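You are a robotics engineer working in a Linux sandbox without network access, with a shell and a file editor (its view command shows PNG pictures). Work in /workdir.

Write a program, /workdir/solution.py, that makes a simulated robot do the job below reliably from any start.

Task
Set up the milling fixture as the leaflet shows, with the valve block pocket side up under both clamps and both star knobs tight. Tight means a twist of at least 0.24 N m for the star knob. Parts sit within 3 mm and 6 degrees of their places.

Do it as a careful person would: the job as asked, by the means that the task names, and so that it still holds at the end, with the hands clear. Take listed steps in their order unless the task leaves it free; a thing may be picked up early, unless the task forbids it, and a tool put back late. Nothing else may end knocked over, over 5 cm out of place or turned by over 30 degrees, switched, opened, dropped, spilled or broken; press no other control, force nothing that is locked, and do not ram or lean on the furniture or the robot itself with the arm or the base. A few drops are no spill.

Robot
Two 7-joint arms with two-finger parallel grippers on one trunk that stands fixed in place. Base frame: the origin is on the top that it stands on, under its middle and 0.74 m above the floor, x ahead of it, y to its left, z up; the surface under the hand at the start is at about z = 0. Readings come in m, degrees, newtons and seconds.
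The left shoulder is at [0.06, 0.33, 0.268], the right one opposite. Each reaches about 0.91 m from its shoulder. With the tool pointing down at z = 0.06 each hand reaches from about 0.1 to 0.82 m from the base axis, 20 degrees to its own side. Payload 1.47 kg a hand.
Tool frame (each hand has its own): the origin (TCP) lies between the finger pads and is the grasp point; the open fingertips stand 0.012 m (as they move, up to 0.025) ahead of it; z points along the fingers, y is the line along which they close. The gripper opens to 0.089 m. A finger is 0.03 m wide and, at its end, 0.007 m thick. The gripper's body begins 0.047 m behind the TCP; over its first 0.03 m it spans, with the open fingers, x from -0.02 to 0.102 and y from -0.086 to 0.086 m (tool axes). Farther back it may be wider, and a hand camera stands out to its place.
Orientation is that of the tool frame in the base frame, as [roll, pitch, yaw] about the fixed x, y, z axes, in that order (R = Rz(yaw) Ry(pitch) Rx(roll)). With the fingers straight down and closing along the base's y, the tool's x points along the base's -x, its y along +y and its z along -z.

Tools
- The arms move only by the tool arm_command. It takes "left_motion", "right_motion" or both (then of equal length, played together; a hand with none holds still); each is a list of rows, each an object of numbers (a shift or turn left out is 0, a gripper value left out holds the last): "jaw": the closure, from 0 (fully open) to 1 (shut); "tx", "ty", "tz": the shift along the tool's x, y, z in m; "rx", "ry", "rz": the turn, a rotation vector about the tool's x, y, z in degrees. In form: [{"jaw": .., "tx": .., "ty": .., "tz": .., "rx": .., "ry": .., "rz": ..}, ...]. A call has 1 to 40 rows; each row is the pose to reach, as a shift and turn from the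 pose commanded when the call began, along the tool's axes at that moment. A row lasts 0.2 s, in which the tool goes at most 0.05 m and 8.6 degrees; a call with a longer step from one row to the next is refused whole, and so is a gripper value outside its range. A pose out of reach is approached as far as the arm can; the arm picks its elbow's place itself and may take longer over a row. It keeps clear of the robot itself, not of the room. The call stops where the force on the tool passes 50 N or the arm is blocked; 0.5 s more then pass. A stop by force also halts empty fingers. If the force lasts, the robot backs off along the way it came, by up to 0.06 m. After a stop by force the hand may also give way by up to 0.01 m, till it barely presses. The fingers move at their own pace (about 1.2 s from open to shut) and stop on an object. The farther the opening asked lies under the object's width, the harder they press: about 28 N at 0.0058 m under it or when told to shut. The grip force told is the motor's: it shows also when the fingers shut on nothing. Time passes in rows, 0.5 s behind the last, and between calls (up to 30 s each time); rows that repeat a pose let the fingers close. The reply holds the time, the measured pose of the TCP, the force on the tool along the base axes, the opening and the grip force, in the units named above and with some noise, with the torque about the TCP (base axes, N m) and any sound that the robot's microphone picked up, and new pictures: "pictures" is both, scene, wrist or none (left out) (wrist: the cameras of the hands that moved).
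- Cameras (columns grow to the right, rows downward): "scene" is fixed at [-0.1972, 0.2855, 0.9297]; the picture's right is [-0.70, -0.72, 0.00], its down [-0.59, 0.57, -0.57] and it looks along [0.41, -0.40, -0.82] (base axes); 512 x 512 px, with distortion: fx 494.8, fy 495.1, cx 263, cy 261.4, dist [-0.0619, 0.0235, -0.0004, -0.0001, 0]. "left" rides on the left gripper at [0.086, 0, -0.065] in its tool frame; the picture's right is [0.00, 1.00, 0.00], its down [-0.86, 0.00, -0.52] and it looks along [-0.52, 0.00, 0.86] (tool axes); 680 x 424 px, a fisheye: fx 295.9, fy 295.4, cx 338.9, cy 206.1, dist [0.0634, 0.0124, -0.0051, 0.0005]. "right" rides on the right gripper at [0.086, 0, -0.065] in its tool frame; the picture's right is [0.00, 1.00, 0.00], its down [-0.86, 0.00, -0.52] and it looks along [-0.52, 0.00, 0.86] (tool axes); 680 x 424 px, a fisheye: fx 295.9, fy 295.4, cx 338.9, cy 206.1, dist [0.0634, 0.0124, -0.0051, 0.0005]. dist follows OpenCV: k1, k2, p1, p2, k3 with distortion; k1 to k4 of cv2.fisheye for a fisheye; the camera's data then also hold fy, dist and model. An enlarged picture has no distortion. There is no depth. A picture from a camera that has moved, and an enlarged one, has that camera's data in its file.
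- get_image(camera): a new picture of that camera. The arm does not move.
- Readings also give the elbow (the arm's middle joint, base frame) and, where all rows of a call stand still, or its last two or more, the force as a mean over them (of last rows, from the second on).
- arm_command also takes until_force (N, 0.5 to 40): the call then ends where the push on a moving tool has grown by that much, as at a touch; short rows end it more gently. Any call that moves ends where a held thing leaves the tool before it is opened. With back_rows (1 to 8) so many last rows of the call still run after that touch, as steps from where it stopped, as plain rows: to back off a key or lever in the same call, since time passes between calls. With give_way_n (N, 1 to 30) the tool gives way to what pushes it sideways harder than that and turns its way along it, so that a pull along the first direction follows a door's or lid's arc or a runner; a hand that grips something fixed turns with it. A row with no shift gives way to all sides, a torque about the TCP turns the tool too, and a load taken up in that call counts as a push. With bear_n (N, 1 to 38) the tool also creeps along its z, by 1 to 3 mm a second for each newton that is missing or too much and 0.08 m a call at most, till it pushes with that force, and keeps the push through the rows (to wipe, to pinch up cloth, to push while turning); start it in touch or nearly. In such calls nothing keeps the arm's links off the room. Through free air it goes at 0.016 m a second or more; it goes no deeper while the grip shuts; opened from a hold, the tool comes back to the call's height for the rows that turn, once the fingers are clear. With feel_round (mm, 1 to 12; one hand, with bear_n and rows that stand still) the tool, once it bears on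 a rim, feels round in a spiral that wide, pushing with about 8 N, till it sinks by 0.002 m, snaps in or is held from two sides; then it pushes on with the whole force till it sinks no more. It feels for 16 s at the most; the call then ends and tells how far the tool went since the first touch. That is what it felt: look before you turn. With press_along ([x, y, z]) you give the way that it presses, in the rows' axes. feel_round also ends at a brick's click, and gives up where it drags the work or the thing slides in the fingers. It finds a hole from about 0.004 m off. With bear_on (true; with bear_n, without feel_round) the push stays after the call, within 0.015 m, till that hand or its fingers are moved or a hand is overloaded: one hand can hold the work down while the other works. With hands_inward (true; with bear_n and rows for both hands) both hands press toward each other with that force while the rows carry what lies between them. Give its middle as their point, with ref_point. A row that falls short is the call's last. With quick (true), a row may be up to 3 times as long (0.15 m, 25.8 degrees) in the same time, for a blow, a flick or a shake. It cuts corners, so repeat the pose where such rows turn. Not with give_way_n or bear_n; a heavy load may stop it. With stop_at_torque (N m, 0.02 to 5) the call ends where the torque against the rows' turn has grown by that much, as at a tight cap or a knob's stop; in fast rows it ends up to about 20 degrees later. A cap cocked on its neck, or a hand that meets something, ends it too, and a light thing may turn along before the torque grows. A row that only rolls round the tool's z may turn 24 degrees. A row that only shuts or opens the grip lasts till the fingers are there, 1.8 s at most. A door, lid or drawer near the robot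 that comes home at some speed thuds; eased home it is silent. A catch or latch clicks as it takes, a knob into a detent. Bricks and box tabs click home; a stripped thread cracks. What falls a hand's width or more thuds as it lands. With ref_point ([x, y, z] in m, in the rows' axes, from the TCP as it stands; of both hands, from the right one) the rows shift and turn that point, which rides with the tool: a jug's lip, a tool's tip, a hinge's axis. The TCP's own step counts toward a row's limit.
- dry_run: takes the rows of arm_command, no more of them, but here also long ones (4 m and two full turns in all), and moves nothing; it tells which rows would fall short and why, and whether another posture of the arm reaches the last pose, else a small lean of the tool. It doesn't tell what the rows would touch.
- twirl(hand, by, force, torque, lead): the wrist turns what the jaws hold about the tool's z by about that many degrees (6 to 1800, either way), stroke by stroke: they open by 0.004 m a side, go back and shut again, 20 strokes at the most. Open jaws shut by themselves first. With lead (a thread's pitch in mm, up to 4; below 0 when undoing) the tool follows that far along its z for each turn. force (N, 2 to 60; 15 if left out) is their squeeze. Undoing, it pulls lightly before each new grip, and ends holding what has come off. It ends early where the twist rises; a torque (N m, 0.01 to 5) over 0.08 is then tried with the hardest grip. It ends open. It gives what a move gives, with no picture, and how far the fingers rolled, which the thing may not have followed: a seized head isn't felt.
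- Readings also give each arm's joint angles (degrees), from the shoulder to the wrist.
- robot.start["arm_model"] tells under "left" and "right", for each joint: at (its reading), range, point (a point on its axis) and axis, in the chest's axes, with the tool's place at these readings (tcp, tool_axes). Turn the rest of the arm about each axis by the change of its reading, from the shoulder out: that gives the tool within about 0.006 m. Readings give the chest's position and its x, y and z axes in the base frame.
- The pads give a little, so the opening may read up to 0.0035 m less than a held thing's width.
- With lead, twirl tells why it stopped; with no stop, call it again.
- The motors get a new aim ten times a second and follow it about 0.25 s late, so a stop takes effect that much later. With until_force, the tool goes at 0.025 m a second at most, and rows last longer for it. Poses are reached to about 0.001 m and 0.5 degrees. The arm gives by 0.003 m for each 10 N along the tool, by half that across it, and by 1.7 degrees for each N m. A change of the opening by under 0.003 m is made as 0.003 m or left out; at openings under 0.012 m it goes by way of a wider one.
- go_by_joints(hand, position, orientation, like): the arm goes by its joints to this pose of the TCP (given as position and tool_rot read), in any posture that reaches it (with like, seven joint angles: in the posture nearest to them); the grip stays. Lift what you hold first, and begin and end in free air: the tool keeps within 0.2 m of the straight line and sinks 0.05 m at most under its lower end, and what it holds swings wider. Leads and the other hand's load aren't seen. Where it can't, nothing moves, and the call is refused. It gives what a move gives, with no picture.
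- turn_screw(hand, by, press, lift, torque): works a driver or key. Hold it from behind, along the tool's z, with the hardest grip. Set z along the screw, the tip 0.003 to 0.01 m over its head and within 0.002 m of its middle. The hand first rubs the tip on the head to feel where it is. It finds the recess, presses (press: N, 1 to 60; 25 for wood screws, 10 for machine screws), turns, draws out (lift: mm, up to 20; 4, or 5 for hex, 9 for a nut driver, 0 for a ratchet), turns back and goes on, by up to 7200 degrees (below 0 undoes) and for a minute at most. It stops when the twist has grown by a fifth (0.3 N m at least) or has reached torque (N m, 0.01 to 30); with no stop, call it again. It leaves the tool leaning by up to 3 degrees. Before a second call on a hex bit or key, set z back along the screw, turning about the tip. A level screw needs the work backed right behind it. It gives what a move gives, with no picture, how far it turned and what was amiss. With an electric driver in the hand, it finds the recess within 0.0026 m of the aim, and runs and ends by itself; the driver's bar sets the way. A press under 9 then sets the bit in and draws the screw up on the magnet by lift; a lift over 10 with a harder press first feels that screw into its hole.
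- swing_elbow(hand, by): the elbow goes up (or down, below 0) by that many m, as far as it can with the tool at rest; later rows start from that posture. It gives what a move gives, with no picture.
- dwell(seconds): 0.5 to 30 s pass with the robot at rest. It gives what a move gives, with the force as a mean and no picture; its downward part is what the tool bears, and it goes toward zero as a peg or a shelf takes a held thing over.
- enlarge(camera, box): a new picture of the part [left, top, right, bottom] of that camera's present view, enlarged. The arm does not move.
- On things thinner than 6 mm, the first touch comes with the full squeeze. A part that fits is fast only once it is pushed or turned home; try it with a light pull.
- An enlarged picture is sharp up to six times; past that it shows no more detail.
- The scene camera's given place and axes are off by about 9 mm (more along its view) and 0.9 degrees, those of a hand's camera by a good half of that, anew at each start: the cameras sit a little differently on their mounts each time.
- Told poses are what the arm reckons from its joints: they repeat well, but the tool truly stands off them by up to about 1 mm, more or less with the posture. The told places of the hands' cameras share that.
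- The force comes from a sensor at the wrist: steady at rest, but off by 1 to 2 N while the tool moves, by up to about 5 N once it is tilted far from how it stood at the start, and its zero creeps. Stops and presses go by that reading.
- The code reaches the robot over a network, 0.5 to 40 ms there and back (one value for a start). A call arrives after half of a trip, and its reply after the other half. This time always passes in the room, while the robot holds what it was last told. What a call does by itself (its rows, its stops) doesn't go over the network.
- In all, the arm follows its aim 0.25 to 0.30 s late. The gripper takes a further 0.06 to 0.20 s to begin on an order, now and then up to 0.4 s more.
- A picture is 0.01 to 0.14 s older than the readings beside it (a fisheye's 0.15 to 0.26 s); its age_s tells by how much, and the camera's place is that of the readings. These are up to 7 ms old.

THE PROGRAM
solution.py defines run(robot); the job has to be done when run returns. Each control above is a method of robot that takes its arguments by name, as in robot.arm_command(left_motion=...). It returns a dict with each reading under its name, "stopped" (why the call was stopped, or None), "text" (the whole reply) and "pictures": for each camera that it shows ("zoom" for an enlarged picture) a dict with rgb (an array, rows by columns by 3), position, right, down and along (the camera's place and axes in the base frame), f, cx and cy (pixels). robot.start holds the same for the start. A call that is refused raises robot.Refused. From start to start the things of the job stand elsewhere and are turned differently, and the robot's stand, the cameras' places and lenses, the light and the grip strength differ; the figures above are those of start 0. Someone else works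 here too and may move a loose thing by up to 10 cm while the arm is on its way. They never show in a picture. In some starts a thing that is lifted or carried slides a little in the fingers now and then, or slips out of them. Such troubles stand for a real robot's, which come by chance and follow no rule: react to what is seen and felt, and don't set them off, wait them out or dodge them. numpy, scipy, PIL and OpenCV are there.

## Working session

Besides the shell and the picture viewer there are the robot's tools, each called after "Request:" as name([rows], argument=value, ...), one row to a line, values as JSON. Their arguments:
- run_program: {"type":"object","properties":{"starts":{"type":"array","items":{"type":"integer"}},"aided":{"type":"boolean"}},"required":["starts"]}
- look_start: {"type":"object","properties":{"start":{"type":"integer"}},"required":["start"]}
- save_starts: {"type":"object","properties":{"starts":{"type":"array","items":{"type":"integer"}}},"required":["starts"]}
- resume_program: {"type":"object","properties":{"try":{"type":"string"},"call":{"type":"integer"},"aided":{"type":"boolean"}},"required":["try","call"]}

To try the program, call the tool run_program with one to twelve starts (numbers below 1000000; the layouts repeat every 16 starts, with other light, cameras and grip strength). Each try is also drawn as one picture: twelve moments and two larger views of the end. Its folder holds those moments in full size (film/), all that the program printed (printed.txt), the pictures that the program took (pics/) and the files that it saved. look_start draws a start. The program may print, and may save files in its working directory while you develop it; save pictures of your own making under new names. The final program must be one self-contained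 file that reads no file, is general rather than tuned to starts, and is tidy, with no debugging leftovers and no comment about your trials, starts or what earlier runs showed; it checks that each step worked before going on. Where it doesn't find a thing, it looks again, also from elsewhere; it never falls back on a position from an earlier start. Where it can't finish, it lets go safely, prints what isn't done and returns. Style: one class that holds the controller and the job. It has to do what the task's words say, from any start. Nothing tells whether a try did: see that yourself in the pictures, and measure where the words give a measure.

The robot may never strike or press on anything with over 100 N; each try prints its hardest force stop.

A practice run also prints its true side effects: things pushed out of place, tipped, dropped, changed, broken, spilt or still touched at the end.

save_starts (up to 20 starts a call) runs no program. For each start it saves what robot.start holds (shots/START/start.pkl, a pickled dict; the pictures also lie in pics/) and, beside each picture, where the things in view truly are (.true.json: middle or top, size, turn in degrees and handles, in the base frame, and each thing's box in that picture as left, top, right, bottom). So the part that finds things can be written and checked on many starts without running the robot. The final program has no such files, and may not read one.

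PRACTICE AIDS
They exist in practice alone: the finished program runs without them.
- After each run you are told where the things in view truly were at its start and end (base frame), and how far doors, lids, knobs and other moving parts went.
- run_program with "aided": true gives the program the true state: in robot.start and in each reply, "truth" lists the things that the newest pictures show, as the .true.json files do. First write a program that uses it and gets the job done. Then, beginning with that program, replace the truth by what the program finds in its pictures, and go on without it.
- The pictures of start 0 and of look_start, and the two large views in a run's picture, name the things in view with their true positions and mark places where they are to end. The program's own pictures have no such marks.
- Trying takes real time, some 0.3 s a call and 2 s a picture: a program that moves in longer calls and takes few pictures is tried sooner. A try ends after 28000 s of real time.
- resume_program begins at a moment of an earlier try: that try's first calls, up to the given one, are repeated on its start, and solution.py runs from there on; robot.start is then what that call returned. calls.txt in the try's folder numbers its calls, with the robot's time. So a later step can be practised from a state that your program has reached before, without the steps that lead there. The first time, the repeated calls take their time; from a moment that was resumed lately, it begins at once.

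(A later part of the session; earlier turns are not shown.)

```bash
cd /workdir; cat src/00_head.py src/10_init.py src/20_motion.py
```

```text
"""Sets up the milling fixture as its leaflet shows.

The hand cameras are calibrated on the hole pattern of the base plate, and every thing is found by
fitting the edges of its model to the pictures.  Each part is then picked, measured in the hand, lowered
onto its seat under force control and checked.  A part that lies the wrong way up, or where no grasp
suits its seat, is first put down again on a free spot.  Lengths are in m, angles in degrees.
"""
from types import SimpleNamespace as Record

import cv2
import numpy as np
from scipy.optimize import least_squares
from scipy.spatial.transform import Rotation

MM = 0.001
HANDS = ("left", "right")
UP = np.array([0.0, 0.0, 1.0])


# ---------------------------------------------------------------------------------------------- poses

def pose(position=(0, 0, 0), yaw=0.0, tilt=0.0):
    """A 4 x 4 pose: tilted about its y, turned about the vertical, then shifted."""
    a, b = np.radians(yaw), np.radians(tilt)
    ca, sa, cb, sb = np.cos(a), np.sin(a), np.cos(b), np.sin(b)
    return np.array([[ca * cb, -sa, ca * sb, position[0]], [sa * cb, ca, sa * sb, position[1]],
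                     [-sb, 0.0, cb, position[2]], [0.0, 0.0, 0.0, 1.0]])


def twist(values):
    """The pose made of a shift (first three values) and a rotation vector in radians."""
    result = np.eye(4)
    result[:3, :3] = Rotation.from_rotvec(values[3:]).as_matrix()
    result[:3, 3] = values[:3]
    return result


def untwist(frame):
    return np.r_[frame[:3, 3], Rotation.from_matrix(frame[:3, :3]).as_rotvec()]


def inverse(frame):
    result = np.eye(4)
    result[:3, :3] = frame[:3, :3].T
    result[:3, 3] = -frame[:3, :3].T @ frame[:3, 3]
    return result


def apply(frame, points):
    return np.asarray(points) @ frame[:3, :3].T + frame[:3, 3]


def placed(frames, points):
    """The same points in each of several frames."""
    frames = np.asarray(frames)
    return points @ frames[:, :3, :3].transpose(0, 2, 1) + frames[:, None, :3, 3]


def shifted(frame, shift):
    result = frame.copy()
    result[:3, 3] += shift
    return result


def backed(tool, way):
    """A tool pose drawn back along its fingers."""
    return shifted(tool, -way * tool[:3, 2])


def tool_pose(position, yaw, lean=0.0):
    """Fingers down with the camera on the side `yaw`; a positive lean raises the camera's side."""
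    return pose(position, yaw) @ np.diag([1.0, -1.0, -1.0, 1.0]) @ pose(tilt=lean)


def yaw_and_lean(tool):
    yaw = np.degrees(np.arctan2(tool[0, 1], -tool[1, 1]))
    return yaw, np.degrees(np.arctan2(tool[2, 0], -tool[2, 2]))


def heading(vector):
    return np.degrees(np.arctan2(vector[1], vector[0]))


def wrap(angle):
    return (angle + 180.0) % 360.0 - 180.0


def norm(vectors):
    return np.linalg.norm(vectors, axis=-1)


def unit(vectors):
    return vectors / (norm(vectors)[..., None] + 1e-12)


# --------------------------------------------------------------------------------------------- shapes
# Shapes are written in mm.  A loft is a stack of rings; a solid is a rounded box, for clearance and sight.

def ring(radius, height, at=(0, 0), lobes=0.0):
    angle = np.linspace(0, 2 * np.pi, 48, endpoint=False)
    radius = radius - lobes * np.cos(6 * angle)
    return np.c_[at[0] + radius * np.sin(angle), at[1] - radius * np.cos(angle), np.full(48, height)]


def lathe(*profile, at=(0, 0)):
    return np.array([ring(radius, height, at) for radius, height in profile])


def bore(x, y, radius, top):
    """The mouth of a hole, out to the edge of its chamfer."""
    return lathe((radius + 1, top), (radius, top), (radius - 1, top - 1), at=(x, y))


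def through_bore(x, y, radius, top):
    return [bore(x, y, radius, top), (bore(x, y, radius, top) * (1, 1, -1) + (0, 0, top))[::-1]]


def prism(outline, bottom, top, chamfer):
    outline = np.array(outline, float)
    inset = outline * (1 - chamfer / np.abs(outline).max(0))
    layers = ((inset / 9, bottom), (inset, bottom), (outline, bottom + chamfer), (outline, top - chamfer),
              (inset, top), (inset / 9, top))
    return np.array([np.c_[xy, np.full(len(xy), height)] for xy, height in layers])


def rounded(half_x, half_y, radius):
    return [(sx * (half_x - radius) + radius * np.cos(a), sy * (half_y - radius) + radius * np.sin(a))
            for k, (sx, sy) in enumerate(((1, 1), (-1, 1), (-1, -1), (1, -1)))
            for a in (k + np.linspace(0, 1, 5)) * np.pi / 2]


def cylinder(radius, bottom, top, at=(0, 0)):
    return at[0], at[1], 0, 0, radius, bottom, top


def box(half_x, half_y, bottom, top, at=(0, 0), radius=0):
    return at[0], at[1], half_x - radius, half_y - radius, radius, bottom, top


def box_points(ranges, spacing=1e3):
    """Points on the faces of a box given in mm; only its corners unless a spacing is given."""
    axes = [np.linspace(a, b, int(np.ceil(abs(b - a) / spacing)) + 1) for a, b in ranges]
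    grid = np.stack(np.meshgrid(*axes, indexing="ij"), -1)
    outer = np.ones(grid.shape[:3], bool)
    outer[1:-1, 1:-1, 1:-1] = False
    return grid[outer] * MM



LINK_BALL = 0.07 * unit(box_points(((-1, 1),) * 3, 1))


def shape(lofts, solids, spacing=1.5):
    """Samples every edge of the lofts, with its direction and the normals of the two faces at it."""
    edges = []
    for rings in lofts:
        ahead = np.roll(rings, -1, 1)
        faces = unit(np.cross(ahead[:-1] - rings[1:], ahead[1:] - rings[:-1]))
        for group in ((rings[1:-1], ahead[1:-1], faces[:-1], faces[1:]),
                      (rings[:-1], rings[1:], np.roll(faces, 1, 1), faces)):
            edges.append(np.stack(group, 2).reshape(-1, 4, 3))
    edges = np.concatenate(edges or [np.zeros((0, 4, 3))])
    edges = edges[(edges[:, 2] * edges[:, 3]).sum(1) < 0.9999]
    length = norm(edges[:, 1] - edges[:, 0])
    count = np.ceil(length / spacing).astype(int)
    index = np.repeat(np.arange(len(edges)), count)
    share = (np.arange(len(index)) - (np.cumsum(count) - count)[index] + 0.5) / count[index]
    start, end, one, other = edges[index].transpose(1, 0, 2)
    solids = np.array(solids, float) * MM
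    corners = [np.concatenate([ring(r, z, (x + sx * hx, y + sy * hy))[::4] for z in (z0, z1)
                               for sx, sy in ((1, 1), (-1, 1), (-1, -1), (1, -1))])
               for x, y, hx, hy, r, z0, z1 in solids]
    corners = [np.unique(points.round(5), axis=0) for points in corners]
    hull = np.concatenate(corners)
    skin = box_points(np.c_[hull.min(0), hull.max(0)] / MM, 7)
    skin = np.r_[hull, skin[distance(solids, skin) < MM]]
    return Record(points=(start + share[:, None] * (end - start)) * MM, tangents=unit(end - start),
                  one=one, other=other, sharp=(one * other).sum(1) < 0.85, length=(length / count)[index],
                  solids=solids, corners=corners, hull=hull, skin=skin, middle=(hull.min(0) + hull.max(0)) / 2,
                  reach=norm(hull.max(0) - hull.min(0)) / 2)


def distance(solids, points):
    """Signed distance from points (in the solids' frame) to the nearest of the solids."""
    result = np.inf
    for x, y, half_x, half_y, radius, bottom, top in solids:
        a, b = np.abs(points[..., 0] - x) - half_x, np.abs(points[..., 1] - y) - half_y
        flat = np.hypot(np.maximum(a, 0), np.maximum(b, 0)) + np.minimum(np.maximum(a, b), 0) - radius
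        tall = np.maximum(bottom - points[..., 2], points[..., 2] - top)
        result = np.minimum(result, np.hypot(np.maximum(flat, 0), np.maximum(tall, 0))
                            + np.minimum(np.maximum(flat, tall), 0))
    return result


def pin_shape(radius):
    return shape([lathe((0.1, 0), (radius - 1.2, 0), (radius, 1.2), (radius, 44.8), (radius - 1.2, 46), (0.1, 46))],
                 [cylinder(radius, 0, 46)])


PLATE_TOP = 30
PLATE_HOLES = ((0, -56, 6), (54, 18, 6), (54, -18, 6), (-54, 0, 6), (-26, 12, 5.2), (24, 12, 7.3),
               (116, 0, 6), (-116, 0, 6))
PLATE_SCREWS = ((122, 58), (122, -58), (-122, 58), (-122, -58))
PLATE_MARKS = np.array([(x, y, PLATE_TOP, r) for x, y, r in PLATE_HOLES] + [(x, y, PLATE_TOP + 1, 6.3) for x, y in PLATE_SCREWS]) * MM
STUDS = ((84, 0), (-84, 0))
STUD_TOP = 92.5
HOLDER_TOP = 20
PEG_TOP = 29
HOLDER_FLOOR = 6
HOLDER_PEGS = ((-78, 58), (-26, 58))
HOLDER_HOLES = tuple((x, y) for y in (0, -58) for x in (-78, -26, 26, 78))
SPIGOT = ((0.1, 0), (4, 0), (5, 1), (5, 13))
SPHERE = tuple((9 * np.sin(a), 46 - 9 * np.cos(a)) for a in np.linspace(0.46, 3.13, 13))

SHAPES = {
    "plate": shape([prism(rounded(140, 75, 8), 8, PLATE_TOP, 1)]
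                   + [np.r_[bore(x, y, r, PLATE_TOP), [ring(r - 1, PLATE_TOP - 2, (x, y))]] for x, y, r in PLATE_HOLES]
                   + [lathe((4, PLATE_TOP), (4, STUD_TOP - 1), (3, STUD_TOP), (0.1, STUD_TOP), at=at) for at in STUDS],
                   [box(140, 75, 0, PLATE_TOP, radius=8)] + [cylinder(4, PLATE_TOP, STUD_TOP, at) for at in STUDS]
                   + [cylinder(6.5, PLATE_TOP, PLATE_TOP + 1, at) for at in PLATE_SCREWS], 4),
    "holder": shape([prism(rounded(103, 83, 6), 0, HOLDER_TOP, 1)]
                    + [bore(x, y, 5.9, HOLDER_TOP) for x, y in HOLDER_HOLES],
                    [box(103, 83, 0, HOLDER_TOP, radius=6)] + [cylinder(7.5, 0, PEG_TOP, at) for at in HOLDER_PEGS], 4),
    "leaflet": shape([prism([(0, -210), (297, -210), (297, 210), (0, 210)], -1, 0, 0.01)],
                     [box(152, 212, -50, 0, at=(146, 0)), box(8, 212, -10, 7), box(85, 212, -120, 0, at=(145, 0)),
                      box(35, 212, -170, 0, at=(115, 0))], 6),
    "button": shape([lathe(*SPIGOT, (7.5, 13), (8, 13.5), (8, 24), (7, 25), (0.1, 25))],
                    [cylinder(5, 0, 13), cylinder(8, 13, 25)]),
    "thick pin": pin_shape(6),
    "thin pin": pin_shape(4),
    "post": shape([lathe(*SPIGOT, (9.5, 13), (10, 13.5), (10, 48.3), (9.3, 49), (4, 49), (4, 54.5), (2.5, 56),
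                         (0.1, 56))], [cylinder(5, 0, 13), cylinder(10, 13, 49), cylinder(4, 49, 56)]),
    "ball": shape([lathe(*SPIGOT, (8.5, 13), (9, 13.5), (9, 25), (7, 27), (4, 27), *SPHERE)],
                  [cylinder(5, 0, 13), cylinder(9, 13, 26), cylinder(4, 26, 40), cylinder(6, 39, 55),
                   cylinder(9, 43, 49)]),
    "washer": shape([lathe((4.3, 3), (4.3, 1), (5.3, 0), (11.2, 0), (12, 0.8), (12, 5.2), (11.2, 6), (5.3, 6),
                           (4.3, 5), (4.3, 3))], [cylinder(12, 0, 6)]),
    "knob": shape([np.array([ring(0.1, 0), ring(4.5, 0), ring(8.3, 0), ring(8.8, 0.5), ring(8.8, 14.6),
                             *(ring(r, z, lobes=1.87) for r, z in ((15.2, 14.6), (17.8, 17.2), (17.8, 25.2), (16, 28.1))),
                             ring(0.1, 28.1)])],
                  [cylinder(9, 0, 14), cylinder(17.5, 14, 28)]),
    "clamp": shape([prism([(38, -7), (38, 7), (24, 14), (-38, 14), (-38, -14), (24, -14)], 0, 12, 0.6),
                    *through_bore(-26, 0, 5.3, 12), *through_bore(6, 0, 5.3, 12)],
                   [box(32, 14, 0, 12, at=(-6, 0)), box(38, 7, 0, 12)], 2),
    "block": shape([prism(rounded(65, 28, 3), 0, 24, 0.8), bore(0, -9, 14, 24), *through_bore(24, 12, 7.3, 24),
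                    *through_bore(-26, 12, 5.3, 24)], [box(65, 28, 0, 24, radius=3)], 3),
    "column": shape([], [cylinder(64, 0, 12), cylinder(56, 0, 215), cylinder(66, 205, 335)]),
    "mast": shape([], [cylinder(51, 0, 65), cylinder(44, 65, 120), box(97, 30, 80, 106, at=(-20, 0)),
                       box(85, 30, 100, 145, at=(-32, 0)), box(45, 22, 145, 700, at=(-45, 0))]),
    # Guards are the spaces round the robot's body that it keeps its own hands out of.
    "column guard": shape([], [cylinder(65, 0, 13), cylinder(58, 0, 40), cylinder(67, 30, 110, at=(18, 0)),
                               cylinder(69, 100, 215, at=(1, 0)), cylinder(82, 190, 335)]),
    "mast guard": shape([], [cylinder(66, 0, 120), box(100, 35, 75, 110, at=(-20, 0), radius=8),
                             box(100, 45, 85, 160, at=(-32, 0), radius=15),
                             box(60, 37, 145, 700, at=(-45, 0), radius=15)]),
    **{f"{hand} arm guard": shape([], [box(82, 111, 190, 500, at=(0, 38 * side), radius=56),
                                       box(330, 100, 400, 720, at=(250, 0), radius=60)])
       for hand, side in zip(HANDS, (-1, 1))},
}

# The tilts at which each part rests on a level top, the angle after which it repeats about its own axis,
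# the parts that are not grey, those that are the same upside down, and those that go on the studs.
RESTS = {"button": (0, 90, 180), "thick pin": (0, 90), "thin pin": (0, 90), "post": (0, 90, 180), "ball": (0, 90),
         "washer": (0, 90), "knob": (0, 61, 90, 180), "clamp": (0,), "block": (0, 180)}
PERIODS = {"knob": 60, "clamp": 360, "block": 360}
COLOURS = {"knob": "red", "button": "yellow"}
REVERSIBLE = ("thick pin", "thin pin", "washer", "clamp")
ON_STUDS = ("clamp", "washer", "knob")


# The job: the parts in the leaflet's order.  A seat has its pose on the plate (mm, yaw), and the depth
# over which the part slides into it.
SEATS = (("button", (54, 18, 17), 0, 13), ("button", (54, -18, 17), 0, 13), ("button", (-54, 0, 17), 0, 13),
         ("thick pin", (24, 12, 16), 0, 14), ("thin pin", (-26, 12, 16), 0, 14), ("block", (0, 0, 42), 0, 20),
         ("post", (116, 0, 17), 0, 13), ("post", (-116, 0, 17), 0, 13),
         ("clamp", (90, 0, 66), 180, STUD_TOP - 66), ("clamp", (-90, 0, 66), 0, STUD_TOP - 66),
         ("washer", (84, 0, 78), 0, STUD_TOP - 78), ("washer", (-84, 0, 78), 0, STUD_TOP - 78),
         ("knob", (84, 0, 84), 0, STUD_TOP - 84), ("knob", (-84, 0, 84), 0, STUD_TOP - 84), ("ball", (0, -56, 17), 0, 13))


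def grip(width, xs, zs, frame=np.eye(4), cost=0.0):
    """A way to take a part: the fingers close along the y of a frame in it, on the given lines and heights (mm)."""
    return Record(width=width * MM, frame=frame, cost=cost, touch=np.array([(x, 0, z) for x in xs for z in zs]) * MM)


def end_grips(length):
    return [grip(length, (-2, 0, 2), range(-2, 3), pose((0, 0, length * MM / 2), tilt=tilt) @ pose(tilt=-90) @ pose(yaw=90), 2.5)
            for tilt in (0, 180)]


def face_grips(thickness, xs, zs):
    return [grip(thickness, xs, zs, pose((0, 0, thickness * MM / 2)) @ twist([0, 0, 0, roll, 0, 0]), 0.5)
            for roll in (np.pi / 2, -np.pi / 2)]


GRIPS = {
    "button": [grip(16, [0], range(14, 25)), grip(10, [0], range(1, 13), cost=0.8)] + end_grips(25),
    "thick pin": [grip(12, [0], range(2, 45))] + end_grips(46),
    "thin pin": [grip(8, [0], range(2, 45))] + end_grips(46),
    "post": [grip(20, [0], range(14, 49))] + end_grips(56),
    "ball": [grip(18, [0], [*range(14, 26), 45, 46, 47])] + end_grips(55),
    "washer": [grip(24, [0], range(1, 6))],
    "knob": [grip(34.7, (-9, 9), range(17, 26)), grip(39.3, [0], range(17, 26), pose(yaw=30), 1.5)],
    "clamp": [grip(28, range(-37, 24, 4), range(1, 12), pose(yaw=0)), grip(28, range(-23, 38, 4), range(1, 12), pose(yaw=180))]
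             + [grip(76, (-6, 0, 6), range(1, 12), pose(yaw=yaw), 2.0) for yaw in (90, -90)]
< truncated lines 306-452 >
...es[:, free] += np.degrees(step / np.maximum(1, np.abs(step).max(1, keepdims=True) / 0.35))
        angles[:, 6] = wrap(angles[:, 6])
        outside = np.maximum(EASY_JOINTS[0] - angles, angles - EASY_JOINTS[1]).clip(0)
        share = outside / np.where(angles < EASY_JOINTS[0], EASY_JOINTS[0] - SAFE_JOINTS[0], SAFE_JOINTS[1] - EASY_JOINTS[1])
        cost = 3 * (share ** 2).sum(1) + (np.abs(angles[:, [4, 6]]) / 180).sum(1) * 0.3
        cost[(share.max(1) > 1) | (norm(error) > 2 * MM)] = np.inf
        return angles, cost

    # ------------------------------------------------------------------------------------ clearance

    def things(self):
        """Everything known to stand about, without what a hand holds."""
        held = self.held.part if self.held else None
        return [thing for thing in self.guards + [self.plate, self.holder, self.leaflet] + self.parts
                if thing is not None and thing is not held]

    def hand_points(self, gap):
        """Points on the fingers, and on the rest of the hand, in the tool frame."""
        key = round(gap, 3)
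        if key not in self.hand_clouds:
            boxes = finger_boxes(key)
            self.hand_clouds[key] = (np.concatenate([box_points(b, 6) for b in boxes[:4]]),
                                     np.concatenate([box_points(b, 12) for b in boxes[4:]]
                                                    + [box_points(b, 20) for b in HAND_BOXES]))
        return self.hand_clouds[key]

    def room(self, hand, points, ignore=(), table=True):
        """For each set of points (n x m x 3), the least distance to the table, the wall and the things."""
        points = np.asarray(points)
        result = self.wall - points[..., 0].max(1)
        if table:
            result = np.minimum(result, points[..., 2].min(1))
        low, high = points.min(1), points.max(1)
        for thing in self.things() + [self.parked_arms[HANDS[hand == "left"]]]:
            if any(thing is other for other in ignore):
                continue
            hull = apply(thing.pose, thing.shape.hull)
            apart = norm(np.maximum(hull.min(0) - high, low - hull.max(0)).clip(0))
            near = apart < np.minimum(result, 0.06)
            if near.any():
                gaps = distance(thing.shape.solids, apply(inverse(thing.pose), points[near])).min(1)
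                result[near] = np.minimum(result[near], gaps)
        return result

    def clearance(self, hand, tools, gap, ignore=(), table=True):
        """The room round the fingers and round the rest of the hand at each tool pose."""
        return [self.room(hand, placed(tools, cloud), ignore, table or k == 1) for k, cloud in enumerate(self.hand_points(gap))]

    def room_at_tips(self, tools, part):
        """How far the hand's body is, at each tool pose, from the tips and corners of the fixture and the other parts."""
        tips = np.concatenate([apply(thing.pose, thing.shape.hull) for thing in [self.plate] + self.parts if thing is not part])
        tips = tips[norm(tips[:, None] - tools[:, :3, 3]).min(1) < 0.2]
        return distance(HAND_SOLIDS, placed(np.linalg.inv(tools), tips)).min(1, initial=np.inf)

    def swept(self, hand, tools):
        """Points on a hand as it is now, and on what it holds, at each tool pose."""
        load = [apply(self.held.in_hand, self.held.part.shape.skin)] if self.held and self.held.hand == hand else []
        return placed(tools, np.concatenate([*self.hand_points(self.gap(hand)), *load]))

    def leeway(self, hand, tools):
        return self.room(hand, self.swept(hand, tools))

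    # --------------------------------------------------------------------------------------- motion

    def tool(self, hand):
        frame = pose(self.state[hand + "_position"])
        frame[:3, :3] = Rotation.from_euler("xyz", self.state[hand + "_tool_rot"], degrees=True).as_matrix()
        return frame

    def gap(self, hand):
        return self.state[hand + "_finger_gap"]

    def command(self, hand, rows, **options):
        """One arm command; tells why it stopped early, if it did."""
        self.state = self.robot.arm_command(**{hand + "_motion": rows}, **options)
        self.wary |= "passed its limit" in (self.state["stopped"] or "")
        if self.state["stopped"] and "as much as was asked" not in self.state["stopped"]: log('    STOP', self.state["clock"], self.state["stopped"], self.tool(hand))  #dbg
        return self.state["stopped"]

    def set_gap(self, hand, gap):
        self.command(hand, [{"jaw": float(np.clip(1 - gap / FULL_GAP, 0, 1))}])

    @staticmethod
    def rows(start, tools):
        steps = [untwist(inverse(start) @ tool) for tool in tools]
        return [dict(zip(("tx", "ty", "tz", "rx", "ry", "rz"), map(float, np.r_[s[:3], np.degrees(s[3:])]))) for s in steps]

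    @staticmethod
    def spaced(tools, stride, turn=7.5):
        """Poses along a path, no farther apart than a stride or a turn."""
        tools = list(tools)
        steps = [untwist(inverse(a) @ b) for a, b in zip(tools, tools[1:])]
        marks = np.cumsum([0] + [max(norm(s[:3]) / stride, np.degrees(norm(s[3:])) / turn) + 1e-6 for s in steps])
        places = np.interp(np.linspace(0, marks[-1], int(np.ceil(marks[-1])) + 1)[1:], marks, np.arange(len(marks)))
        index = np.minimum(places.astype(int), len(steps) - 1)
        return [tools[k] @ twist(steps[k] * (place - k)) for k, place in zip(index, places)]

    def follow(self, hand, tools, stride=0.04, **options):
        """Moves along a path of tool poses, by feel after a knock; tells why it stopped early, if it did."""
        if self.wary:
            options.setdefault("until_force", 15)
        path = self.spaced([self.tool(hand)] + list(tools), stride)
        while path:
            start = self.tool(hand)
            path = self.spaced([start] + path, 1.15 * stride, 8.3) if len(path) > 1 else self.spaced([start] + path, stride)
            turns = [np.degrees(norm(untwist(inverse(start) @ tool)[3:])) for tool in path[:38]]
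            count = next((k for k, turn in enumerate(turns) if turn > 170), len(turns))
            stopped = self.command(hand, self.rows(start, path[:count]), **options)
            self.check_hold(hand)
            if stopped:
                return stopped
            if count < len(path) and not self.arrived(hand, path[count - 1], 0.02, 5):
                return "out of reach"
            path = path[count:]
        return None

    def arrived(self, hand, tool, shift=2 * MM, turn=1.0):
        error = untwist(inverse(self.tool(hand)) @ tool)
        return norm(error[:3]) < shift and np.degrees(norm(error[3:])) < turn

    def move(self, hand, tool, stride=0.04, exact=False):
        """A straight move through free air; true if the tool got there."""
        stopped = self.follow(hand, [tool], stride)
        if not stopped and not self.arrived(hand, tool, 0.4 * MM if exact else 2 * MM):
            stopped = self.follow(hand, [tool], stride)
        return not stopped and self.arrived(hand, tool)

    def route(self, hand, goal, tucked):
        """The lowest clear way to a goal: out to a first pose, by the joints to a second, and in.

        A tucked way runs high up and near to the arm's base.
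        """
        start, angles = self.tool(hand), np.array(self.state[hand + "_joint angles"])

        def drawn_back(tool, height, inward):
            rise = max(0, height - tool[2, 3])
            apart = (tool[:3, 3] - self.bases[HANDS[hand == "left"]]) * (1, 1, 0)
            tool = shifted(tool, unit(apart) * np.clip(0.24 - norm(apart), 0, (0.4 if inward is None else 1.0) * rise))
            if inward is None:
                return backed(tool, rise / max(-tool[2, 2], 0.6))
            radial = (tool[:3, 3] - self.bases[hand]) * (1, 1, 0)
            return shifted(tool, UP * rise - unit(radial) * np.clip(norm(radial) - 0.35, 0, inward))

        heights = min(start[2, 3], goal[2, 3]) + np.array([0, 0.015, 0.03, 0.05, 0.08, 0.12, 0.17, 0.23, 0.3])
        ends = [(drawn_back(start, height, first), drawn_back(goal, height, second))
                for height in ((0.26, 0.32, 0.2) if tucked else heights)
                for first, second in ((0, 0), (None, 0), (0, None), (0.07, 0.07), (0.16, 0.16), (0.5, 0.5))[5 * tucked:]]
        targets, costs = self.postures(hand, [tool for pair in ends for tool in pair] + [start])
        wanted = min(TRAVEL_ROOM, self.leeway(hand, [start, goal]).min() - 2 * MM)
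        best = (min(wanted, 3 * MM) - 1e-4, None)
        for k, (first, second) in enumerate(ends):
            target = targets[2 * k + 1]
            if np.isinf(costs[2 * k + 1]) or (np.isinf(costs[2 * k]) and not np.allclose(first, start)):
                continue
            begin = angles + wrap(targets[2 * k] - targets[-1])
            share = np.linspace(0, 1, 3 + int(np.abs(target - begin).max() / 4))[:, None]
            joints = begin + share * (target - begin)
            way = self.chain(hand, joints)[0]
            way[:, :3, 3] += (1 - share) * (first[:3, 3] - way[0, :3, 3]) + share * (second[:3, 3] - way[-1, :3, 3])
            way[-1] = second
            wide = np.abs(target - begin)[[0, 2]].max() > 22
            merit = min(wanted, self.leeway(hand, self.spaced([start, *way, goal], 0.02, 10)).min())
            if norm(second[:3, 3] - first[:3, 3]) > 0.05:
                low = SWING_HEIGHT if wide and not self.held else CARRY_HEIGHT
                merit -= 5e-4 * max(0, low - self.swept(hand, way)[..., 2].min())
            if merit > best[0]:
                best = (merit, Record(first=first, way=way, joints=joints, wide=wide))
            if merit >= wanted:
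                break
        return best[1]

    def legs(self, route):
        """Stops on a route's way, between which it bows out and sags so little that the joints may turn evenly."""
        places, begin = route.way[:, :3, 3], 0
        for end in range(2, len(places)):
            stretch = places[begin:end + 1]
            bow = norm(np.cross(stretch - stretch[0], unit(stretch[-1] - stretch[0]))).max()
            if bow > (0.035 if self.held else 0.07) or stretch[[0, -1], 2].min() - stretch[:, 2].min() > 0.015:
                begin = end - 1
                yield begin
        yield len(places) - 1

    def by_joints(self, hand, tool, angles):
        turn = Rotation.from_matrix(tool[:3, :3]).as_euler("xyz", degrees=True)
        try:
            self.state = self.robot.go_by_joints(hand=hand, position=tool[:3, 3].tolist(), orientation=turn.tolist(),
                                                 like=angles.tolist())
        except self.robot.Refused as e:  #dbg
            log('    REFUSED', e, hand, self.tool(hand), tool, self.state[hand + '_joint angles'], angles.round())  #dbg
            return False  #dbg
        except self.robot.Refused:
            return False
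        if self.state["stopped"]: log('    STOP J', self.state["clock"], self.state["stopped"], self.tool(hand))  #dbg
        self.check_hold(hand)
        return self.arrived(hand, tool, 0.01, 3)

    def get_free(self, hand):
        """Takes a hemmed-in hand to a freer pose nearby: higher, more upright or nearer home; true if it moved."""
        start, home = self.tool(hand), self.bases[hand] + (0.35, 0, 0)
        yaw, lean = yaw_and_lean(start)
        homeward = unit((home - start[:3, 3]) * (1, 1, 0))
        tools = np.array([start] + [tool_pose(start[:3, 3] + UP * rise + way, yaw + turn, lean * share)
                                    for way in (0, 0.06 * homeward, 0.15 * homeward, (0.12, 0, 0))
                                    for rise in (0.01, 0.06, 0.12) for turn in (0, -35, 35) for share in (0, 0.5, 1)])
        rooms = self.leeway(hand, tools)
        merits = (rooms.clip(max=0.05) / 0.03 - 2 * tools[:, 2, 2] - 0.3 * self.postures(hand, tools)[1].clip(max=9)
                  - 10 * np.abs(tools[:, 2, 3] - 0.26).clip(0.06) - 4 * norm(tools[:, :2, 3] - home[:2]).clip(0.2))
        for k in np.argsort(-merits)[:(merits > merits[0] + 0.4).sum()]:
            if self.leeway(hand, self.spaced([start, tools[k]], 0.01, 4)).min() > min(rooms[0], 6 * MM) - MM:
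                log('    FREE', hand, start, tools[k])  #dbg
                self.move(hand, tools[k], 0.02)
                return not self.arrived(hand, start, 0.01, 3)
        return False

    def swing(self, hand, goal):
        """Takes a hand to a pose in free air, by the joints if the way is wide or the arm stalls; true if it got there."""
        stride, setbacks, stalled = 0.025 if self.held else 0.04, 0, False
        for _ in range(7):
            route = self.route(hand, goal, setbacks > 0) or self.route(hand, goal, setbacks == 0)
            if route is None:
                log('    NO ROUTE', hand, self.tool(hand), goal)  #dbg
                if self.get_free(hand):
                    continue
                return False
            if not (route.wide or stalled):
                self.follow(hand, [route.first, *route.way[1:], goal], stride)
            elif not self.arrived(hand, route.first, 0.008, 3):
                if self.move(hand, route.first, stride) or stalled and self.by_joints(hand, route.first, route.joints[0]):
                    continue
                log('    NOT OUT', hand, self.tool(hand), route.first)  #dbg
            elif not all(self.by_joints(hand, route.way[leg], route.joints[leg]) for leg in self.legs(route)):
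                self.get_free(hand)
            if self.arrived(hand, route.way[-1], 0.01, 3) and not self.arrived(hand, goal):
                self.follow(hand, [goal], stride)
            if self.arrived(hand, goal, 3 * MM, 2):
                self.wary = False
                return True
            setbacks += 1
            log('    NOT THERE', hand, self.tool(hand), goal, self.state[hand + "_joint angles"], self.state["text"].split("chest axes")[-1][60:300])  #dbg
            near = self.arrived(hand, goal, 0.03, 10)
            stalled = not (near or self.wary)
            if setbacks > 2 - near:
                break
        return False

    def travel(self, hand, goal):
        """Like swing, with the other arm parked first."""
        if not self.park(HANDS[hand == "left"]):
            return False
        self.parked.discard(hand)
        return self.swing(hand, goal)

    def park(self, hand):
        """Swings an arm out to its own side; true if it is there."""
        azimuth = PARK_AZIMUTH * np.sign(self.bases[hand][1])
        place = self.bases[hand] + apply(pose(yaw=azimuth), (0.38, 0, 0.34))
        for limit in (110, 110, 0):
            if hand in self.parked:
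                break
            wrist = np.clip(self.joint_signs(hand)[1] * self.state[hand + "_joint angles"][6], -limit, limit)
            if self.swing(hand, tool_pose(place, azimuth + wrist)):
                self.parked.add(hand)
            else:
                self.get_free(hand)
        return hand in self.parked
```

```bash
cd /workdir; sed -n 300,351p src/00_head.py; cat src/10_init.py; sed -n 1,45p src/20_motion.py
```

```text
    "post": [grip(20, [0], range(14, 49))] + end_grips(56),
    "ball": [grip(18, [0], [*range(14, 26), 45, 46, 47])] + end_grips(55),
    "washer": [grip(24, [0], range(1, 6))],
    "knob": [grip(34.7, (-9, 9), range(17, 26)), grip(39.3, [0], range(17, 26), pose(yaw=30), 1.5)],
    "clamp": [grip(28, range(-37, 24, 4), range(1, 12), pose(yaw=0)), grip(28, range(-23, 38, 4), range(1, 12), pose(yaw=180))]
             + [grip(76, (-6, 0, 6), range(1, 12), pose(yaw=yaw), 2.0) for yaw in (90, -90)]
             + face_grips(12, range(-24, 25, 4), range(-13, 14, 2)),
    "block": [grip(56, range(-60, 61, 5), range(1, 24, 2), pose(yaw=yaw)) for yaw in (0, 180)]
             + face_grips(24, range(-60, 61, 5), range(-26, 27, 4)),
}


def resting(kind, place, yaw, tilt, spin=0):
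    """The pose of a part that is spun about its own axis and tilted, and rests with its middle over a place."""
    frame = pose(yaw=yaw, tilt=tilt) @ pose(yaw=spin + 30 * (kind == "knob" and tilt % 180 > 0))
    model = SHAPES[kind]
    return shifted(frame, np.asarray(place) - np.r_[apply(frame, model.middle)[:2], apply(frame, model.hull)[:, 2].min()])


def middle(thing):
    return apply(thing.pose, thing.shape.middle)


def overlap(one, other):
    """How deep two things reach into each other."""
    return -min(distance(b.shape.solids, apply(inverse(b.pose) @ a.pose, np.r_[a.shape.skin, a.shape.points[::7], [a.shape.middle]])).min()
                for a, b in ((one, other), (other, one)))


# The gripper: fingertip travel, and the boxes (x, y and z ranges in the tool frame, mm) that make up the hand.
FULL_GAP = 0.089
PAD_HALF_WIDTH = 0.015
PAD_LENGTH = 0.040
HAND_BOXES = (((-26, 32), (-50, 50), (-80, -46)), ((-38, 38), (-50, 50), (-170, -80)),
              ((-60, -30), (-18, 18), (-122, -78)), ((70, 108), (-18, 18), (-100, -64)),
              ((30, 75), (-10, 10), (-128, -84)), ((-46, 46), (-46, 46), (-300, -170)))
HAND_SOLIDS = np.array([box(np.ptp(x) / 2, y[1], *z, at=(np.mean(x), 0)) for x, y, z in HAND_BOXES]) * MM


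def fingertip(gap):
    """How far the fingertips stand ahead of the TCP at an opening."""
    return np.sqrt(0.055 ** 2 - (gap / 2 - 0.009) ** 2) - 0.0297


def finger_boxes(gap):
    tip, inner = fingertip(gap) / MM, gap / 2 / MM
    boxes = (((-15, 15), (inner, inner + 7), (tip - 9, tip)), ((-15, 15), (inner, inner + 12.5), (tip - 40, tip - 9)),
             ((-15, 15), (inner, inner + 17), (tip - 55, tip - 40)),
             ((-9, 9), (inner + 10, inner + 34), (tip - 75, tip - 50)),
             ((-9, 9), (inner + 20, min(inner + 51, 86)), (tip - 90, tip - 60)))
    return [(x, (side * y[0], side * y[1]), z) for x, y, z in boxes for side in (1, -1)]

# Joint angles that are comfortable, and those beyond which no pose is planned.
EASY_JOINTS = np.array([[-100.0, -55, -1, 50, -70, 35, -125], [100, 60, 1, 155, 70, 130, 125]])
SAFE_JOINTS = np.array([[-160.0, -105, -2, 30, -125, 8, -168], [160, 100, 2, 183, 125, 170, 168]])
BENCH_HALF_WIDTH = 0.67
WALL_BEHIND_PLATE = 0.42
FINGER_HEIGHTS = np.array([0.3, 1.2, 4, 8, 14, 22, 32]) * MM
TRAVEL_ROOM = 0.025
CARRY_HEIGHT = 0.072
SWING_HEIGHT = 0.17
SEAT_TOLERANCE = 2.3 * MM
KNOB_TORQUE = 0.4
KNOB_PITCH = 1.25
HOVER = 0.018
PULL_OUT = 0.028
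PARK_AZIMUTH = 120
RAY_STEPS = np.array([2, 4, 6.5, 9, 12, 16, 20, 25, 30, 36, 43, 51, 60, 70]) * MM
EDGE_TRUST = 0.2
LENS_FIELD = np.radians(61)
LEAFLET_SLOPE = 62
# Views of the plate for calibration: where along it to aim, from how far, and at what slant.
CALIBRATION_VIEWS = ((0, 0.40, 0), (0.08, 0.30, 25), (-0.08, 0.30, 25), (-0.07, 0.26, 5), (0.07, 0.26, 5),
                     (0, 0.36, 25), (0, 0.32, 10), (0, 0.44, 15))

Unfinished = RuntimeError
Slipped = InterruptedError


class FixtureJob:
    """The controller of the two arms, and the job that they do."""

    def __init__(self, robot):
        self.robot = robot
        self.state = start = robot.start
        self.arms = start["arm_model"]
        self.chest = pose(start["chest position"])
        self.chest[:3, :3] = np.array(start["chest axes"]).T
        self.bases = {hand: apply(self.chest, self.arms[hand]["point"][0]) * (1, 1, 0) for hand in HANDS}
        self.lenses = {hand: start["pictures"][hand] for hand in HANDS}
        self.mounts = {hand: inverse(self.tool(hand)) @ self.told_camera(self.lenses[hand]) for hand in HANDS}
        self.mount_errors = {hand: np.eye(4) for hand in HANDS}
        self.calibrated = set()
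        self.hand_clouds = {}
        self.parked = set()
        self.held = None
        self.wary = self.hunting = False
        self.wall = 0.70
        self.body = [self.thing("mast", np.eye(4))] + [self.thing("column", pose(base)) for base in self.bases.values()]
        self.guards = [self.thing(thing.kind + " guard", thing.pose) for thing in self.body]
        self.parked_arms = {hand: self.thing(f"{hand} arm guard", pose(base, PARK_AZIMUTH * np.sign(base[1])))
                            for hand, base in self.bases.items()}
        self.plate = self.holder = self.leaflet = None
        self.plates = {}
        self.bench_colours = {}
        self.parts = []
        self.doubts = []
        self.failures = []
        self.phantoms = []

    @staticmethod
    def thing(kind, frame):
        return Record(kind=kind, shape=SHAPES[kind], pose=frame, seated=False, stowed=False, leaning=False, merit=0.0)

    # ------------------------------------------------------------------------------------ arm model

    def chain(self, hand, angles):
        """Tool poses, joint points and joint axes for a batch of joint angles."""
        model = self.arms[hand]
        frames = np.tile(self.chest, (len(angles), 1, 1))
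        points, axes = [], []
        for k, (point, axis) in enumerate(zip(np.array(model["point"]), unit(np.array(model["axis"])))):
            points.append(frames[:, :3, :3] @ point + frames[:, :3, 3])
            axes.append(frames[:, :3, :3] @ axis)
            step = np.tile(np.eye(4), (len(angles), 1, 1))
            step[:, :3, :3] = Rotation.from_rotvec(np.radians(angles[:, k] - model["at"][k])[:, None] * axis).as_matrix()
            step[:, :3, 3] = point - step[:, :3, :3] @ point
            frames = frames @ step
        tool = pose(model["tcp"])
        tool[:3, :3] = np.array(model["tool_axes"]).T
        return frames @ tool, np.stack(points, 1), np.stack(axes, 1)

    def joint_signs(self, hand):
        """Which way the first and the last joint turn a downward tool about the vertical."""
        axes = self.chain(hand, np.array([[0.0, 0, 0, 100, 0, 80, 0]]))[2][0]
        return np.sign(axes[0, 2]), np.sign(axes[6, 2])

    def postures(self, hand, tools):
        """Elbow-up joint angles for tool poses, and how awkward each is (infinite if out of reach)."""
        tools = np.asarray(tools)
        first, last = self.joint_signs(hand)
        azimuth = heading((tools[:, :3, 3] - 0.2 * tools[:, :3, 2] - self.bases[hand]).T)
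        yaw = np.degrees(np.arctan2(tools[:, 0, 1], -tools[:, 1, 1]))
        angles = np.tile([0.0, -10, 0, 115, 0, 75, 0], (len(tools), 1))
        angles[:, 0], angles[:, 6] = first * azimuth, last * wrap(yaw - azimuth)
        free = [0, 1, 3, 4, 5, 6]
        for _ in range(25):
            frames, points, axes = self.chain(hand, angles)
            turn = Rotation.from_matrix(tools[:, :3, :3] @ frames[:, :3, :3].transpose(0, 2, 1)).as_rotvec()
            error = np.c_[tools[:, :3, 3] - frames[:, :3, 3], 0.2 * turn]
            slope = np.concatenate([np.cross(axes, frames[:, None, :3, 3] - points), 0.2 * axes], 2)[:, free]
            step = np.linalg.solve(slope @ slope.transpose(0, 2, 1) + 2e-4 * np.eye(6), slope @ error[..., None])[..., 0]
            angles[:, free] += np.degrees(step / np.maximum(1, np.abs(step).max(1, keepdims=True) / 0.35))
        angles[:, 6] = wrap(angles[:, 6])
        outside = np.maximum(EASY_JOINTS[0] - angles, angles - EASY_JOINTS[1]).clip(0)
        share = outside / np.where(angles < EASY_JOINTS[0], EASY_JOINTS[0] - SAFE_JOINTS[0], SAFE_JOINTS[1] - EASY_JOINTS[1])
        cost = 3 * (share ** 2).sum(1) + (np.abs(angles[:, [4, 6]]) / 180).sum(1) * 0.3
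        cost[(share.max(1) > 1) | (norm(error) > 2 * MM)] = np.inf
        return angles, cost
```

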